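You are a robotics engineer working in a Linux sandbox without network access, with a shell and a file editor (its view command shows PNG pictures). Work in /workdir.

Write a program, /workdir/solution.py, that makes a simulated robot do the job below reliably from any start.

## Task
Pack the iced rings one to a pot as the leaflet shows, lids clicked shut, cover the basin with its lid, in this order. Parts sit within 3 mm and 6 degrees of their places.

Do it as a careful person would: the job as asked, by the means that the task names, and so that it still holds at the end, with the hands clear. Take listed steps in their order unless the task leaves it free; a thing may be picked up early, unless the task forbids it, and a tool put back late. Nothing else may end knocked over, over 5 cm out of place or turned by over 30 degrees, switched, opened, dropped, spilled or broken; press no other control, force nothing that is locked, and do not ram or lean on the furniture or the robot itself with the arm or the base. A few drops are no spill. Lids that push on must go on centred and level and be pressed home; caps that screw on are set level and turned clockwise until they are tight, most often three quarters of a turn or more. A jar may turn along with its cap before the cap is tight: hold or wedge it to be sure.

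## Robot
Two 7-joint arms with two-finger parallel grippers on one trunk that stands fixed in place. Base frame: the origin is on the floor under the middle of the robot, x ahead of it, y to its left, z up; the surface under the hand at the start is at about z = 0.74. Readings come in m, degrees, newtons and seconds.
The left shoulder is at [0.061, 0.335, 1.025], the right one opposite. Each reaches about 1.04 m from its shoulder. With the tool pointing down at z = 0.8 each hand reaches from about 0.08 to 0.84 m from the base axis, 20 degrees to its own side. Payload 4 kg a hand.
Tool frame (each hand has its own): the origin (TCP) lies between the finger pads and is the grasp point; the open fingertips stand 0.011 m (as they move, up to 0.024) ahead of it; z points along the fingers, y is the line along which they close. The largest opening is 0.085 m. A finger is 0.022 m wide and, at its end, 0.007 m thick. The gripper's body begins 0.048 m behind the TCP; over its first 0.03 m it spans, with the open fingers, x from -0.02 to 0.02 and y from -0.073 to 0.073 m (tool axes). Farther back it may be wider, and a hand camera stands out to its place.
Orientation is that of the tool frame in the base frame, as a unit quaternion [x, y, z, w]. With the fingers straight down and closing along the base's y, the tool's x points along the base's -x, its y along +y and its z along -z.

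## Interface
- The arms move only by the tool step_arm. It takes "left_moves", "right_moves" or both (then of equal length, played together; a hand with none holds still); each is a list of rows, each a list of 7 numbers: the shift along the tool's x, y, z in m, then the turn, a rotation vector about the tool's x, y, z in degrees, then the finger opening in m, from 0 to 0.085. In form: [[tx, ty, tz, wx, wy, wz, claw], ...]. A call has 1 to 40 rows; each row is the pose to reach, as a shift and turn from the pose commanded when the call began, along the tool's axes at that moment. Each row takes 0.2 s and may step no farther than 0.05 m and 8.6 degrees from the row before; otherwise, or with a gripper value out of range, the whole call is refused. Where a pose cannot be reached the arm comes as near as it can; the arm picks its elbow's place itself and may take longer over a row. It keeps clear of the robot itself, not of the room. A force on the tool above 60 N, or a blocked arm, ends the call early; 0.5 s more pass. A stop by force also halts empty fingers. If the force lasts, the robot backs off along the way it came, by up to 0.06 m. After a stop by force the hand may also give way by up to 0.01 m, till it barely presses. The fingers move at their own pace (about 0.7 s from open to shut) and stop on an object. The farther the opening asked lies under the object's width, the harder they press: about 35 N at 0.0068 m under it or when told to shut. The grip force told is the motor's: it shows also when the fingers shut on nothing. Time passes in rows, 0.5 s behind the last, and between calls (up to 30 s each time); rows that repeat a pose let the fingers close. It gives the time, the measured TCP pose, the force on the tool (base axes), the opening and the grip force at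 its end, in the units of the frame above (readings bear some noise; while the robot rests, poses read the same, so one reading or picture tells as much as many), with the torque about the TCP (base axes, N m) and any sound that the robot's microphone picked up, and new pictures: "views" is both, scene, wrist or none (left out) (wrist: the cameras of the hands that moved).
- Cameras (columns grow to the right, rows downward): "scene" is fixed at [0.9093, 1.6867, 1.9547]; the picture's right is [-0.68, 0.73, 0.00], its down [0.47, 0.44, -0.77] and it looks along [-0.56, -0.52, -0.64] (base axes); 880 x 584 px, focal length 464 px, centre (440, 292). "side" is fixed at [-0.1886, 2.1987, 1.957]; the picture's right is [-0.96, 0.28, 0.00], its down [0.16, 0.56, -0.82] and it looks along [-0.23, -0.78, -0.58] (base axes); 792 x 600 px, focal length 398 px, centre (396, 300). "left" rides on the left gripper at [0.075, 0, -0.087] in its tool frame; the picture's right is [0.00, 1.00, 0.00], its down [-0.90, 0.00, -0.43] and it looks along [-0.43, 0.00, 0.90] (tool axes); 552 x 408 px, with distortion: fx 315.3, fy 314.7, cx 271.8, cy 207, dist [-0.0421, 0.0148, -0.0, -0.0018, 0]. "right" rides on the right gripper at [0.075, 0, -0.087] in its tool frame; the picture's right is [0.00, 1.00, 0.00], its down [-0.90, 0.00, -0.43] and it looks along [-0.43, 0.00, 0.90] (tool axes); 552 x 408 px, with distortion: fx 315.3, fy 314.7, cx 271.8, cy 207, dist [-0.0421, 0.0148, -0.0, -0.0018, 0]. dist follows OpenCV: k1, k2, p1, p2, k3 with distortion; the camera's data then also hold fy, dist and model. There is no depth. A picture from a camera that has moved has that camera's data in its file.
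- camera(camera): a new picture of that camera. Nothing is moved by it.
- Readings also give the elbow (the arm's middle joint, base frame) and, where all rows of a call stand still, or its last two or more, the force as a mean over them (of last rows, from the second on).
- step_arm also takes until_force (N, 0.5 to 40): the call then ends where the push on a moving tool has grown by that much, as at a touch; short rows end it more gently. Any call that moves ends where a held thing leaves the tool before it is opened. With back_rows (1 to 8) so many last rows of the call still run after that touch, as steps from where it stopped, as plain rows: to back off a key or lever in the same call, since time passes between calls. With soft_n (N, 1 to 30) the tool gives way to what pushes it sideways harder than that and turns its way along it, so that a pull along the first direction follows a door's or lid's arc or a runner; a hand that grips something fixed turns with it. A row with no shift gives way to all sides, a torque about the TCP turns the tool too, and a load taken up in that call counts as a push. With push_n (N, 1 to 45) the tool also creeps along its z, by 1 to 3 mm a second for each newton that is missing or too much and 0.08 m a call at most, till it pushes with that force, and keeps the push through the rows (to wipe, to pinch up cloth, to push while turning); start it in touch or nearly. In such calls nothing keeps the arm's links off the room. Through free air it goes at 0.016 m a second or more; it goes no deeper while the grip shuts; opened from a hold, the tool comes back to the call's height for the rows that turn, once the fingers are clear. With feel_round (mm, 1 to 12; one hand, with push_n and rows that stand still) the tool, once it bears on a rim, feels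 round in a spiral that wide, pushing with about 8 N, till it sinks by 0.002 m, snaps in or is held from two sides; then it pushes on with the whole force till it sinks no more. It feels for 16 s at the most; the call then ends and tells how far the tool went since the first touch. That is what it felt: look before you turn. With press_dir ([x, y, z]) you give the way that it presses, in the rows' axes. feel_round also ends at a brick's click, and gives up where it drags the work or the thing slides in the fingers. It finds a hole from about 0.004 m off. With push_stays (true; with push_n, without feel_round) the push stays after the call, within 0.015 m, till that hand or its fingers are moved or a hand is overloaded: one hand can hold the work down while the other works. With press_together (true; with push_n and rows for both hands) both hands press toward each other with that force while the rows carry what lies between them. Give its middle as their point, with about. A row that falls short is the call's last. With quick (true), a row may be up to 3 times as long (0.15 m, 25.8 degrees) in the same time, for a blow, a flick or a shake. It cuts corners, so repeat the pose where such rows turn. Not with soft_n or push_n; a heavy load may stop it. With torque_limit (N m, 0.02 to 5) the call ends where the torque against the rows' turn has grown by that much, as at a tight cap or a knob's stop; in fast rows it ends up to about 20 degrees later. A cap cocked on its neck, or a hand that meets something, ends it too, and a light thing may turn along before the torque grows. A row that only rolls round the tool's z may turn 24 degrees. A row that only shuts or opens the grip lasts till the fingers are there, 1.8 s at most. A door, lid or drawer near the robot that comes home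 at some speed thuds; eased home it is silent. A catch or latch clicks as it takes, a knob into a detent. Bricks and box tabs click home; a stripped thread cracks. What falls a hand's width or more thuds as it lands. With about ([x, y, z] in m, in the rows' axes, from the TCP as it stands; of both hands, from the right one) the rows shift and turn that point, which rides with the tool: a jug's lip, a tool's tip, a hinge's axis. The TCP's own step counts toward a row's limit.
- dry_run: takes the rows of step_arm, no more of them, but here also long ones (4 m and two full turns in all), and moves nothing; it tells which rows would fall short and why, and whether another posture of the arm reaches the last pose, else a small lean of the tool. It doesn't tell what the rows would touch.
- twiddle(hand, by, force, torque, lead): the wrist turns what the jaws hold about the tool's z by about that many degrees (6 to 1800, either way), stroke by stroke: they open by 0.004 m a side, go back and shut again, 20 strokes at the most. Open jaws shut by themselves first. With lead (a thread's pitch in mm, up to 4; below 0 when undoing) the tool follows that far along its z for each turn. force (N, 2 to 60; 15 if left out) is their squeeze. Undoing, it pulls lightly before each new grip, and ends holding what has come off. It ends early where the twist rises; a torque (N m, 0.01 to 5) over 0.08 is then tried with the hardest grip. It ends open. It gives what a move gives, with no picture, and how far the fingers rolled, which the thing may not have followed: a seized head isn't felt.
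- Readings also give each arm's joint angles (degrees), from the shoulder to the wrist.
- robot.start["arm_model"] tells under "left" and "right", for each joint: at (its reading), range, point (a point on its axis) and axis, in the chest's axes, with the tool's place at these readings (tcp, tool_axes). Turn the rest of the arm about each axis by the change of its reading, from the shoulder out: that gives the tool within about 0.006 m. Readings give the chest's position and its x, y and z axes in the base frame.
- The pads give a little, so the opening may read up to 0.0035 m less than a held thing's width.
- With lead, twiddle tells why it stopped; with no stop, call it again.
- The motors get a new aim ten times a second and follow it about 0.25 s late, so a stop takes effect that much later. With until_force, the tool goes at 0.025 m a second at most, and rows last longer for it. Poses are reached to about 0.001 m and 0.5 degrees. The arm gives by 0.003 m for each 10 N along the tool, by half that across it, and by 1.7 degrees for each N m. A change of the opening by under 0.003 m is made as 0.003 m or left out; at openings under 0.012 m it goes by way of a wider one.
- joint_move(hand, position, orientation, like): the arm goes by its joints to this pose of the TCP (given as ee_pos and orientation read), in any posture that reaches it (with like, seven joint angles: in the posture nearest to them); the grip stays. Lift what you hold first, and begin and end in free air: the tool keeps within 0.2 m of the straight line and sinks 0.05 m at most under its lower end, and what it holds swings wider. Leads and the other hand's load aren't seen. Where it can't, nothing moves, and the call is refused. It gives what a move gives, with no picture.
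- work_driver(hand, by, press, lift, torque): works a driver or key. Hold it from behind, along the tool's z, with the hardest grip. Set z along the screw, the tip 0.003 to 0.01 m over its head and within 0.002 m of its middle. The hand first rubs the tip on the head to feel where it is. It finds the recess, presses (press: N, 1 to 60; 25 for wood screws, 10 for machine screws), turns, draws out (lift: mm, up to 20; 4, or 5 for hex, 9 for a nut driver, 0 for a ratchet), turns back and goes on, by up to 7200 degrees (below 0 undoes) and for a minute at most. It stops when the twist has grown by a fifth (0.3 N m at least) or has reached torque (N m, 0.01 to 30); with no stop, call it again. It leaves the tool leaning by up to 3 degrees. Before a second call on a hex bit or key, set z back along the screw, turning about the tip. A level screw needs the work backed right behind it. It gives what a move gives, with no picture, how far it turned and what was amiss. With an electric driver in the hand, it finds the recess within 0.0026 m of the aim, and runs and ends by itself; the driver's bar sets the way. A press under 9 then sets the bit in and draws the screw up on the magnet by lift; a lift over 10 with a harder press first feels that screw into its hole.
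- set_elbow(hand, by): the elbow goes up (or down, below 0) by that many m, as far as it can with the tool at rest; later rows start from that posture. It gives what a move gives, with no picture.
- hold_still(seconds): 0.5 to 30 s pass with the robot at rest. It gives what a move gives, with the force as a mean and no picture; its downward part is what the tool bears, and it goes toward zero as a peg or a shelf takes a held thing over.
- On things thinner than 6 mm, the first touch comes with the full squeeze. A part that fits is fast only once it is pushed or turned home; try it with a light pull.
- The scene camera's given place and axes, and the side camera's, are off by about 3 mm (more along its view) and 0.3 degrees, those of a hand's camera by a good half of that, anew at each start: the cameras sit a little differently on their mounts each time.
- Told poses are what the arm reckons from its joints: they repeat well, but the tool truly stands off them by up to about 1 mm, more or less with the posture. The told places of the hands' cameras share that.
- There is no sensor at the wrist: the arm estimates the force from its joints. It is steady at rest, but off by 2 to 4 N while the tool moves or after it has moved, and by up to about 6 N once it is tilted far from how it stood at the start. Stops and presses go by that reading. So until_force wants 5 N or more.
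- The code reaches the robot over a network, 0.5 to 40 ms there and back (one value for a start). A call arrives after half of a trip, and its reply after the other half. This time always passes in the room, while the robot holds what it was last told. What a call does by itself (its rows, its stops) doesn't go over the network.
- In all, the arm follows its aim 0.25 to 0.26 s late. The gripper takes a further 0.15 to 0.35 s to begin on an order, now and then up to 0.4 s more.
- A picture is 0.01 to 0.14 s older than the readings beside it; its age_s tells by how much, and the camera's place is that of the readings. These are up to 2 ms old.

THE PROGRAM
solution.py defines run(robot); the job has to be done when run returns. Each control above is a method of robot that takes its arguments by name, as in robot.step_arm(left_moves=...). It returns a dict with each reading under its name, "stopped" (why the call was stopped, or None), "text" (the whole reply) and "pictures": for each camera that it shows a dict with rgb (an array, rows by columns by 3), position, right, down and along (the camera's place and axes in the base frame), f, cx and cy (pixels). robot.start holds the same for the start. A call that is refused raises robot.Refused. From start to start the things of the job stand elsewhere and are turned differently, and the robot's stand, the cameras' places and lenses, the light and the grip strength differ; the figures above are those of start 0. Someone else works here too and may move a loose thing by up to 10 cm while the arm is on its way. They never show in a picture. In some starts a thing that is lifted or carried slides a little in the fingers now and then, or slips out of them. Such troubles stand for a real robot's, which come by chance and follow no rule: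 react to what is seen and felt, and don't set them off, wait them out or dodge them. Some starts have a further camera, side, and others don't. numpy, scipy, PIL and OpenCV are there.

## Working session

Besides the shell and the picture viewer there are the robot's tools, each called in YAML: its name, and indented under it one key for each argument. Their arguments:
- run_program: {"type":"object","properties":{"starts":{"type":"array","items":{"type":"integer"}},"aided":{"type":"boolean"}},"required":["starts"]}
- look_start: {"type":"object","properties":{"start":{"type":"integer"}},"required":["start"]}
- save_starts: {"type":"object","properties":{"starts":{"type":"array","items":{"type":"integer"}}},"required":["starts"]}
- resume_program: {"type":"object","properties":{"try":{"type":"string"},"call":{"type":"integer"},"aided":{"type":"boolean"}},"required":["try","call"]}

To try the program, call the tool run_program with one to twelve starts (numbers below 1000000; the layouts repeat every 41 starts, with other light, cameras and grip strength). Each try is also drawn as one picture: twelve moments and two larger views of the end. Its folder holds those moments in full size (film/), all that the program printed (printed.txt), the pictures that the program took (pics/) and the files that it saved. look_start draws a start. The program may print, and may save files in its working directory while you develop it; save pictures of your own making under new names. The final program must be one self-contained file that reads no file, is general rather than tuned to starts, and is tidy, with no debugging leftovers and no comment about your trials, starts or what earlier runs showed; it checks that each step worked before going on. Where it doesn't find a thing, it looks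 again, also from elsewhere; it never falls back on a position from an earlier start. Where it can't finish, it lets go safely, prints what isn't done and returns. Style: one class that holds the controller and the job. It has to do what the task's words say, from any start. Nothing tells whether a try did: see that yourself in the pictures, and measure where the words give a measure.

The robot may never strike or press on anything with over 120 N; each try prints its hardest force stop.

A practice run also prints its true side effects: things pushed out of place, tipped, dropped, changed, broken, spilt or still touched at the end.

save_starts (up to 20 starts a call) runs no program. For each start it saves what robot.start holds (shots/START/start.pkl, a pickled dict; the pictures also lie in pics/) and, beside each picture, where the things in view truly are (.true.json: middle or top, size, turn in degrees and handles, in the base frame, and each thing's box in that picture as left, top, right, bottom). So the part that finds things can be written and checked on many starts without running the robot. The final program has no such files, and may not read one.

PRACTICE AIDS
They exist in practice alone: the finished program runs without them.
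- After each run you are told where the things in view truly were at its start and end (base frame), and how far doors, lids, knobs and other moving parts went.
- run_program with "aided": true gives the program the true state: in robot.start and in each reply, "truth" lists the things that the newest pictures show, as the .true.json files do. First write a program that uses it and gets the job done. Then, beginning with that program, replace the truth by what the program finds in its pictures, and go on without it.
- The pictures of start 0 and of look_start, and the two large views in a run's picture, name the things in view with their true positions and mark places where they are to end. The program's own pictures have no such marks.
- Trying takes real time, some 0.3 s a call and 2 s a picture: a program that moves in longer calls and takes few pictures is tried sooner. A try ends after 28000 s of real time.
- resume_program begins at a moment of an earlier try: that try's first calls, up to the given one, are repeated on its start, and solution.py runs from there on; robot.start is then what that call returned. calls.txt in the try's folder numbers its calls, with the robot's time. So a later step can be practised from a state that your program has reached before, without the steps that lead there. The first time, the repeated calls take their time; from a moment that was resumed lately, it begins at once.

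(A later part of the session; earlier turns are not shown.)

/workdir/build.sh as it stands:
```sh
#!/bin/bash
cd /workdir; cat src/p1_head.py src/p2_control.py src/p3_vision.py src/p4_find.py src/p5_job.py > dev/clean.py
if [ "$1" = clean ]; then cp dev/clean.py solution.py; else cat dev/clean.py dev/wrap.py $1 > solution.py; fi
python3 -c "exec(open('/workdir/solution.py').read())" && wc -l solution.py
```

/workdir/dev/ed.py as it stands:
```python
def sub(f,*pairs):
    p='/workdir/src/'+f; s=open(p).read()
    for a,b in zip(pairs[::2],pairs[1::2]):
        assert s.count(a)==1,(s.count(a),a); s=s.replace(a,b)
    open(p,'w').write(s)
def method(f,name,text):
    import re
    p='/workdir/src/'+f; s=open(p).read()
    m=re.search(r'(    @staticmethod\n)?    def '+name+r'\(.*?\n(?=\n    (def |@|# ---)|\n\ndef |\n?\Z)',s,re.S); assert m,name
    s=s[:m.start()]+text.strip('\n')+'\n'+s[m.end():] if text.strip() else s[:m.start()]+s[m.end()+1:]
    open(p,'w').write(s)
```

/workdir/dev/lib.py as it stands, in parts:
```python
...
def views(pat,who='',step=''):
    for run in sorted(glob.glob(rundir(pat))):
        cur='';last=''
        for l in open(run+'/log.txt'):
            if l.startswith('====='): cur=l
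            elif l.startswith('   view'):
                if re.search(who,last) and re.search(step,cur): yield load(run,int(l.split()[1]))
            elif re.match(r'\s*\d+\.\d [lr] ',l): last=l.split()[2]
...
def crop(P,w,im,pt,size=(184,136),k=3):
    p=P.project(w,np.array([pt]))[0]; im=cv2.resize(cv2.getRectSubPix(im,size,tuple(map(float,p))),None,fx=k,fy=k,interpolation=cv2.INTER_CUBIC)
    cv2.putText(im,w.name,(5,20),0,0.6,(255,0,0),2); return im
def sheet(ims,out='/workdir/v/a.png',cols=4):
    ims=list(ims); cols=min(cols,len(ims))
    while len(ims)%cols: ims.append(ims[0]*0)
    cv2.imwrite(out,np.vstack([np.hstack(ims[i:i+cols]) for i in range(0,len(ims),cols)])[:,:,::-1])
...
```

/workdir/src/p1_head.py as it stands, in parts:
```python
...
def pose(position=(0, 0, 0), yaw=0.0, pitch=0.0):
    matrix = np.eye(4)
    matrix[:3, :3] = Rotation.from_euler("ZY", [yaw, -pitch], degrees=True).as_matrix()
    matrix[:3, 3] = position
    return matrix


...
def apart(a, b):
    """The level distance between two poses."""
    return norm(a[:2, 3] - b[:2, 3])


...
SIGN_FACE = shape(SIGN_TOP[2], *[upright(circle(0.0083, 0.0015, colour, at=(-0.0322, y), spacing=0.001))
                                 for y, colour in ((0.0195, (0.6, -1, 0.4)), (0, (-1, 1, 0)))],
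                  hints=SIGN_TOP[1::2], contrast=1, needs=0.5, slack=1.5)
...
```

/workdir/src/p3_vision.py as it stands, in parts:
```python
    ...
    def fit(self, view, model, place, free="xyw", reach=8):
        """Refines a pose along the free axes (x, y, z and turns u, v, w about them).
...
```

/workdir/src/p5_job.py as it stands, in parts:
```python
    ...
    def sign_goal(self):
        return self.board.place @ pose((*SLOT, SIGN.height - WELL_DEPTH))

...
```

```bash
cd /workdir && python3 - <<'EOF'
exec(open('dev/ed.py').read())
method('p5_job.py','sign_stands','''
    def sign_stands(self, view):
        """Whether the sign stands in its slot, whose play lets it lean a little."""
        for lean in (0, -4.5, 4.5):
            goal = self.sign_goal() @ pose((0, 0, -0.055), pitch=lean) @ pose((0, 0, 0.055))
            seen = self.fit(view, SIGN_FACE, goal, "xy", reach=5)
            if seen.good and seen.shown > 0.6 and apart(seen.place, goal) < 0.0025:
                return True
        return False
''')
EOF
cat > dev/g5.py <<'EOF'
exec(open('/workdir/dev/lib.py').read())
ims=[]
for P,w in views('02[0-4]_*','release>rise$|inspect>overlook>travel$','set the sign'):
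    out=[]
    for lean in (0,-4.5,4.5):
        goal = P.sign_goal() @ pose((0, 0, -0.055), pitch=lean) @ pose((0, 0, 0.055))
        s=P.fit(w,SIGN_FACE,goal,'xy',reach=5); out.append(f'[{s.support:.2f} {s.overall:.2f} {apart(s.place,goal)*1e3:.1f}]')
    print(w.name,P.sign_stands(w),*out)
    if '32/v20' in w.name and len(ims)<2: ims.append(crop(P,w,w.rgb,P.sign_goal()[:3,3],(276,204),2))
sheet(ims)
EOF
python3 dev/g5.py
```

```text
3/v124 set the sign up True [0.98 0.99 0.6] [0.00 0.61 1.3] [0.17 0.33 6.1]
5/v129 set the sign up True [0.96 0.98 0.1] [0.00 0.58 1.7] [0.09 0.36 1.5]
6/v122 set the sign up True [1.00 1.00 0.4] [0.10 0.54 3.5] [0.07 0.35 1.2]
7/v120 set the sign up True [1.00 1.00 0.6] [0.00 0.61 1.2] [0.11 0.37 1.7]
8/v125 set the sign up True [1.00 1.00 0.5] [0.00 0.60 1.7] [0.14 0.38 1.4]
10/v122 set the sign up True [1.00 1.00 0.3] [0.00 0.53 4.4] [0.03 0.33 0.9]
11/v134 set the sign up True [1.00 1.00 0.9] [0.00 0.59 1.0] [0.29 0.43 1.9]
4/v119 set the sign up True [1.00 1.00 0.4] [0.00 0.61 1.9] [0.07 0.36 1.3]
9/v128 set the sign up True [1.00 1.00 0.2] [0.00 0.60 2.0] [0.17 0.39 1.0]
30/v227 set the sign up True [1.00 1.00 0.8] [0.00 0.59 1.5] [0.09 0.36 1.3]
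31/v266 set the sign up True [1.00 1.00 0.7] [0.00 0.60 1.9] [0.07 0.35 1.3]
32/v200 set the sign up True [0.06 0.37 3.1] [0.00 0.44 1.9] [0.83 0.94 0.7]
32/v201 set the sign up True [0.02 0.38 3.3] [0.19 0.59 1.5] [0.92 0.97 1.1]
32/v204 set the sign up True [0.02 0.24 2.3] [0.00 0.44 2.1] [0.94 0.97 1.1]
32/v207 set the sign up True [0.00 0.29 3.5] [0.02 0.43 2.6] [0.96 0.99 0.8]
32/v210 set the sign up True [0.00 0.33 2.0] [0.00 0.43 1.4] [0.94 0.97 0.5]
32/v213 set the sign up True [0.00 0.31 3.6] [0.00 0.42 2.2] [0.92 0.97 0.7]
32/v217 set the sign up True [0.02 0.27 3.2] [0.02 0.44 2.8] [0.94 0.98 0.9]
32/v220 set the sign up True [0.02 0.37 2.6] [0.17 0.48 2.3] [1.00 1.00 0.8]
32/v223 set the sign up True [0.06 0.33 5.2] [0.00 0.43 2.3] [0.98 0.99 1.0]
35/v228 set the sign up True [1.00 1.00 1.1] [0.00 0.60 1.6] [0.04 0.27 1.9]
```

```bash
cd /workdir && for d in runs/01[5-9]_* runs/02*; do [ -f $d/log.txt ] && awk -v d=$d '/^=====/{cur=$0} /^DROP/{drop=1} /!!!!.*left the fingers/{ if(!drop) print d, cur, prev; drop=0} /^ *[0-9]+\.[0-9] [lr] /{prev=$1" "$2" "$3" "$4}' $d/log.txt; done; grep -l -i "slip\|slid" runs/*/printed.txt | head; ls runs/024_start34 | grep -v pkl
```

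```text
runs/015_start0 ===== shut pot 1 382 548.7 r set_lid>press_home n12
runs/021_start11 ===== set pot 5 154 282.5 r set_pot>bring>carry>line_up>travel n15
runs/021_start12 ===== set pot 5 158 250.2 r set_pot>bring>carry>line_up>travel n20
runs/021_start12 ===== shut pot 5 633 877.0 r set_lid>bring>carry>line_up>travel n18
runs/021_start9 ===== shut pot 3 466 671.6 r set_lid>bring>carry>line_up>travel n20
runs/022_start20 ===== set pot 2 156 170.7 r set_pot>bring>carry>line_up>travel n7
runs/022_start21 ===== shut pot 4 735.4 r set_lid>bring>carry>line_up>travel n18
runs/023_start25 ===== set pot 5 485 625.0 r set_pot>bring>carry>line_up>travel n24
runs/024_start34 ===== set pot 6 317 306.8 r set_pot>bring>carry>line_up>travel n20
calls.txt
film
film.png
log.txt
pics
printed.txt
solution.py
```

```bash
cd /workdir && for d in runs/01[5-9]_* runs/02*; do [ -f $d/log.txt ] && echo -n "$d:$(grep -c '^=====' $d/log.txt) "; done; echo; cat runs/024_start34/printed.txt | head -40
```

```text
runs/015_start0:18 runs/016_start0:9 runs/017_start0:6 runs/018_start1:25 runs/018_start2:25 runs/018_start23:24 runs/019_start23:3 runs/020_start3:25 runs/020_start4:22 runs/020_start5:25 runs/020_start6:25 runs/020_start7:25 runs/020_start8:25 runs/021_start10:25 runs/021_start11:25 runs/021_start12:23 runs/021_start23:24 runs/021_start4:25 runs/021_start9:25 runs/022_start13:25 runs/022_start14:25 runs/022_start15:25 runs/022_start16:25 runs/022_start17:25 runs/022_start18:25 runs/022_start19:25 runs/022_start20:25 runs/022_start21:25 runs/022_start22:18 runs/023_start24:12 runs/023_start25:18 runs/023_start26:17 runs/023_start27:14 runs/023_start28:13 runs/023_start29:13 runs/024_start30:25 runs/024_start31:25 runs/024_start32:24 runs/024_start33:20 runs/024_start34:21 runs/024_start35:25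 
set pot 6: the load has left the fingers
set pot 6: the pot is not where it was
fill pot 4: the load has left the fingers
fill pot 5: the load has left the fingers
fill pot 1: the load has left the fingers
shut pot 3: the load has left the fingers
shut pot 3: the lid is not properly in the fingers
shut pot 3: the lid is not properly in the fingers
shut pot 3: the lid is not properly in the fingers
shut pot 3: the lid does not click shut
shut pot 3: the lid does not click shut
shut pot 3: the lid does not click shut
shut pot 3: the lid has left its place
shut pot 4: the load has left the fingers
shut pot 4: the lid does not click shut
shut pot 4: the lid is not where it was
shut pot 4: the lid does not click shut
shut pot 4: the lid is not where it was
shut pot 4: the lid is not where it was
shut pot 4: the lid is not where it was
shut pot 4: the lid is not where it was
shut pot 4: the lid does not click shut
Not done: shut pot 4, shut pot 5, shut pot 6, set the sign up, cover the basin.
```

```bash
cd /workdir && for k in "LID take" "POT take" "RING take" "SIGN take" "COVER take" "LID_ON_POT seated" "LID_ON_POT line_up" "EMPTY_POT seated" "EMPTY_POT line_up" "RING_IN_POT seated" "RING_IN_POT line_up" "BOARD still_there" "POT see_pot" "KNOB see_knob" "BASIN see_knob" "BASIN still_there" "COVER still_there" "BASIN spot" "COVER spot" "BOARD spot" "SIGN spot" "SLOT_ALONE aim_sign"; do echo -n "$k: "; grep -h "fit $k " runs/02[0-4]_*/log.txt | awk '{print $6}' | sort -n | awk '{a[NR]=$1} END{printf "n%d  ",NR; for(i=1;i<=14&&i<=NR;i++) printf "%s ",a[i]; print "| p25",a[int(NR*.25)+1],"p50",a[int(NR*.5)+1]}'; done
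```

```text
LID take: n180  0.60 0.60 0.63 0.65 0.67 0.69 0.71 0.73 0.77 0.81 0.83 0.87 0.87 0.88 | p25 0.96 p50 1.00
POT take: n235  0.00 0.00 0.00 0.05 0.07 0.08 0.14 0.65 0.67 0.68 0.69 0.69 0.71 0.72 | p25 0.77 p50 0.82
RING take: n217  0.64 0.75 0.75 0.77 0.77 0.79 0.79 0.80 0.80 0.80 0.82 0.82 0.82 0.82 | p25 0.95 p50 1.00
SIGN take: n24  0.00 0.94 1.00 1.00 1.00 1.00 1.00 1.00 1.00 1.00 1.00 1.00 1.00 1.00 | p25 1.00 p50 1.00
COVER take: n20  0.71 0.78 0.78 0.79 0.95 0.96 0.97 1.00 1.00 1.00 1.00 1.00 1.00 1.00 | p25 0.96 p50 1.00
LID_ON_POT seated: n337  0.28 0.28 0.28 0.28 0.28 0.28 0.30 0.30 0.30 0.30 0.30 0.30 0.30 0.30 | p25 0.67 p50 1.00
LID_ON_POT line_up: n119  0.52 0.59 0.62 0.69 0.72 0.72 0.76 0.77 0.79 0.79 0.87 0.89 0.91 0.96 | p25 1.00 p50 1.00
EMPTY_POT seated: n207  0.22 0.23 0.24 0.24 0.27 0.28 0.28 0.28 0.28 0.28 0.28 0.28 0.29 0.29 | p25 0.74 p50 0.81
EMPTY_POT line_up: n183  0.38 0.43 0.43 0.45 0.46 0.48 0.48 0.51 0.51 0.52 0.52 0.52 0.52 0.53 | p25 0.60 p50 0.64
RING_IN_POT seated: n405  0.46 0.54 0.54 0.54 0.54 0.55 0.55 0.55 0.57 0.59 0.59 0.59 0.59 0.62 | p25 0.75 p50 0.91
RING_IN_POT line_up: n129  0.44 0.45 0.45 0.45 0.46 0.46 0.47 0.47 0.48 0.49 0.49 0.49 0.50 0.50 | p25 0.77 p50 0.90
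BOARD still_there: n1099  0.00 0.41 0.45 0.54 0.55 0.59 0.61 0.64 0.65 0.71 0.72 0.73 0.77 0.77 | p25 1.00 p50 1.00
POT see_pot: n1037  0.00 0.00 0.37 0.38 0.39 0.40 0.42 0.42 0.42 0.42 0.42 0.42 0.42 0.42 | p25 0.59 p50 0.71
KNOB see_knob: n0  | p25  p50 
BASIN see_knob: n13  1.00 1.00 1.00 1.00 1.00 1.00 1.00 1.00 1.00 1.00 1.00 1.00 1.00 | p25 1.00 p50 1.00
BASIN still_there: n12  0.94 0.96 1.00 1.00 1.00 1.00 1.00 1.00 1.00 1.00 1.00 1.00 | p25 1.00 p50 1.00
COVER still_there: n20  0.71 0.78 0.83 0.88 0.90 0.97 0.97 0.97 0.97 1.00 1.00 1.00 1.00 1.00 | p25 0.97 p50 1.00
BASIN spot: n102  0.03 0.69 0.88 0.92 0.96 0.98 1.00 1.00 1.00 1.00 1.00 1.00 1.00 1.00 | p25 1.00 p50 1.00
COVER spot: n54  0.80 0.82 0.84 0.87 0.92 0.94 0.98 1.00 1.00 1.00 1.00 1.00 1.00 1.00 | p25 1.00 p50 1.00
BOARD spot: n238  0.93 0.94 0.94 0.94 0.94 0.94 0.94 0.94 0.94 0.94 0.94 0.94 0.95 0.95 | p25 1.00 p50 1.00
SIGN spot: n47  0.00 0.00 0.00 0.00 0.00 0.00 0.00 0.00 0.00 0.00 0.00 0.00 0.00 0.29 | p25 0.00 p50 0.99
SLOT_ALONE aim_sign: n13  0.56 0.56 0.60 0.68 1.00 1.00 1.00 1.00 1.00 1.00 1.00 1.00 1.00 | p25 0.68 p50 1.00
```

```bash
cd /workdir && grep -H "fit LID take " runs/02[0-4]_*/log.txt | awk '$7<0.85' | cut -c1-170; echo; grep -H "fit BOARD still_there " runs/02[0-4]_*/log.txt | awk '$7<0.7' | cut -c1-170; echo;  grep -H "fit RING take " runs/02[0-4]_*/log.txt | awk '$7<0.77' | cut -c1-170; echo; grep -H "fit SLOT_ALONE" runs/02[0-4]_*/log.txt | cut -c1-150;  grep -H "fit SIGN take " runs/02[0-4]_*/log.txt | awk '$7<0.77' | cut -c1-170
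```

```text
runs/020_start3/log.txt:     fit LID take ok sup 0.83 sh 1.00 [ 0.5722 -0.3579  0.76  ] y-0.0 d [-0.2 -0.3  0. ] 
runs/021_start11/log.txt:     fit LID take ok sup 0.69 sh 1.00 [ 0.5289 -0.3481  0.76  ] y-0.0 d [-0.3  0.   0. ] 
runs/021_start4/log.txt:     fit LID take ok sup 0.67 sh 1.00 [ 0.6815 -0.4981  0.76  ] y-0.0 d [-0.7  0.5  0. ] 
runs/022_start13/log.txt:     fit LID take NO sup 0.60 sh 1.00 [ 0.5967 -0.2195  0.76  ] y-0.0 d [ 1.  -0.8  0. ] err [ 1.7 -2.5] top 0.79 tilt 26
runs/022_start20/log.txt:     fit LID take ok sup 0.77 sh 1.00 [ 0.768  -0.2428  0.76  ] y-0.0 d [-0.  -0.1  0. ] 
runs/022_start21/log.txt:     fit LID take ok sup 0.81 sh 1.00 [ 0.5404 -0.3368  0.76  ] y-0.0 d [-0.2 -0.1  0. ] err [-0.6  0.2] top 0.76 tilt 0
runs/024_start30/log.txt:     fit LID take ok sup 0.71 sh 1.00 [ 0.6583 -0.3359  0.76  ] y-0.0 d [-0.1 -0.3  0. ] 
runs/024_start31/log.txt:     fit LID take ok sup 0.73 sh 1.00 [ 0.8038 -0.2229  0.76  ] y-0.0 d [-0.3 -0.3  0. ] 
runs/024_start32/log.txt:     fit LID take ok sup 0.65 sh 1.00 [ 0.7035 -0.355   0.76  ] y-0.0 d [-1.8  1.8  0. ] 
runs/024_start33/log.txt:     fit LID take ok sup 0.63 sh 1.00 [ 0.6907 -0.2421  0.756 ] y-0.0 d [-0.  -0.2  0. ] err [-0.3 -0.1] top 0.76 tilt 0
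runs/024_start33/log.txt:     fit LID take NO sup 0.60 sh 1.00 [ 0.7726 -0.2401  0.756 ] y-0.0 d [-0.3 -0.1  0. ] 

runs/020_start8/log.txt:     fit BOARD still_there NO sup 0.00 sh 0.55 [0.7175 0.0365 0.757 ] y0.3 d [-1.1 -0.3  0. ] err [-0.5  0.5] top 0.757 tilt 0
runs/022_start14/log.txt:     fit BOARD still_there ok sup 0.55 sh 0.36 [0.6281 0.1351 0.757 ] y1.1 d [ 0.2 -0.3  0. ] err [0.1 0.1] top 0.757 tilt 0
runs/022_start14/log.txt:     fit BOARD still_there ok sup 0.64 sh 0.56 [0.6285 0.135  0.757 ] y1.4 d [ 0.1 -0.2  0. ] err [ 0.5 -0. ] top 0.757 tilt 0
runs/022_start14/log.txt:     fit BOARD still_there ok sup 0.65 sh 0.56 [0.6284 0.1349 0.757 ] y1.4 d [ 0.1 -0.3  0. ] err [ 0.4 -0.1] top 0.757 tilt 0
runs/022_start17/log.txt:     fit BOARD still_there NO sup 0.41 sh 0.52 [0.6723 0.0316 0.757 ] y-2.0 d [ 0.  -0.3  0. ] err [ 0.3 -0.4] top 0.757 tilt 0
runs/022_start17/log.txt:     fit BOARD still_there NO sup 0.45 sh 0.56 [0.6726 0.0319 0.757 ] y-2.0 d [-0.1 -0.2  0. ] err [ 0.6 -0.1] top 0.757 tilt 0
runs/022_start18/log.txt:     fit BOARD still_there ok sup 0.59 sh 0.69 [0.7648 0.0347 0.757 ] y-0.1 d [-0.5 -0.3  0. ] err [-0.2 -0.3] top 0.757 tilt 0
runs/022_start20/log.txt:     fit BOARD still_there ok sup 0.54 sh 0.65 [0.7802 0.0066 0.757 ] y0.1 d [-0.5  0.6  0. ] err [0.2 0.6] top 0.757 tilt 0
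runs/022_start22/log.txt:     fit BOARD still_there ok sup 0.61 sh 0.40 [0.7159 0.1361 0.757 ] y-0.0 d [0.1 0.1 0. ] err [0.9 1.1] top 0.757 tilt 0

runs/020_start7/log.txt:     fit RING take ok sup 0.75 sh 1.00 [0.5238 0.3782 0.751 ] y-0.0 d [-0.1  0.1  0. ] err [-1.2 -0.8] top 0.758 tilt 0
runs/024_start33/log.txt:     fit RING take NO sup 0.64 sh 1.00 [0.6644 0.4447 0.751 ] y-0.0 d [0.4 0.  0. ] err [ 0.4 -0.3] top 0.776 tilt 35
runs/024_start35/log.txt:     fit RING take ok sup 0.75 sh 1.00 [0.6063 0.442  0.751 ] y-0.0 d [0.4 0.1 0. ] err [-1.7  0. ] top 0.758 tilt 0

runs/020_start3/log.txt:     fit SLOT_ALONE aim_sign ok sup 1.00 sh 0.52 [0.68   0.0592 0.757 ] y-0.6 d [-0.1 -0.7  0. ] 
runs/020_start5/log.txt:     fit SLOT_ALONE aim_sign ok sup 1.00 sh 0.52 [0.7717 0.0666 0.757 ] y1.4 d [ 0.8 -1.   0. ] 
runs/020_start6/log.txt:     fit SLOT_ALONE aim_sign ok sup 1.00 sh 0.54 [ 0.673  -0.0178  0.757 ] y3.3 d [ 0.1 -0.2  0. ] 
runs/020_start7/log.txt:     fit SLOT_ALONE aim_sign ok sup 1.00 sh 1.00 [0.6647 0.0349 0.757 ] y0.2 d [-0.4 -0.4  0. ] 
runs/020_start8/log.txt:     fit SLOT_ALONE aim_sign ok sup 0.56 sh 1.00 [0.7177 0.0346 0.757 ] y0.5 d [-0.5 -0.3  0. ] 
runs/021_start10/log.txt:     fit SLOT_ALONE aim_sign ok sup 1.00 sh 0.52 [ 0.6643 -0.065   0.757 ] y0.0 d [-0.1 -0.   0. ] 
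runs/021_start11/log.txt:     fit SLOT_ALONE aim_sign ok sup 0.56 sh 1.00 [0.6153 0.0351 0.757 ] y-0.1 d [-0.5 -0.3  0. ] 
runs/021_start4/log.txt:     fit SLOT_ALONE aim_sign ok sup 0.68 sh 0.92 [ 0.6735 -0.0729  0.757 ] y2.5 d [-0.5 -0.2  0. ] 
runs/021_start9/log.txt:     fit SLOT_ALONE aim_sign ok sup 1.00 sh 0.54 [ 0.7148 -0.0658  0.757 ] y0.1 d [-0.3  0.1  0. ] 
runs/024_start30/log.txt:     fit SLOT_ALONE aim_sign ok sup 0.60 sh 0.90 [0.6175 0.0751 0.757 ] y1.5 d [-0.6  0.1  0. ] 
runs/024_start31/log.txt:     fit SLOT_ALONE aim_sign ok sup 1.00 sh 0.52 [0.771  0.0532 0.757 ] y-2.4 d [-0.3 -0.3  0. ] 
runs/024_start32/log.txt:     fit SLOT_ALONE aim_sign ok sup 1.00 sh 0.52 [0.6654 0.0411 0.757 ] y-0.7 d [-0.1 -0.4  0. ] 
runs/024_start35/log.txt:     fit SLOT_ALONE aim_sign ok sup 1.00 sh 0.54 [0.7232 0.0384 0.757 ] y-2.9 d [-0.3 -0.2  0. ] 
runs/024_start32/log.txt:     fit SIGN take NO sup 0.00 sh 1.00 [ 0.7689 -0.138   0.804 ] y-1.5 d [ 1.8 -2.6  0. ] 
```

```bash
cd /workdir && ./build.sh
```

```text
1349 solution.py
```

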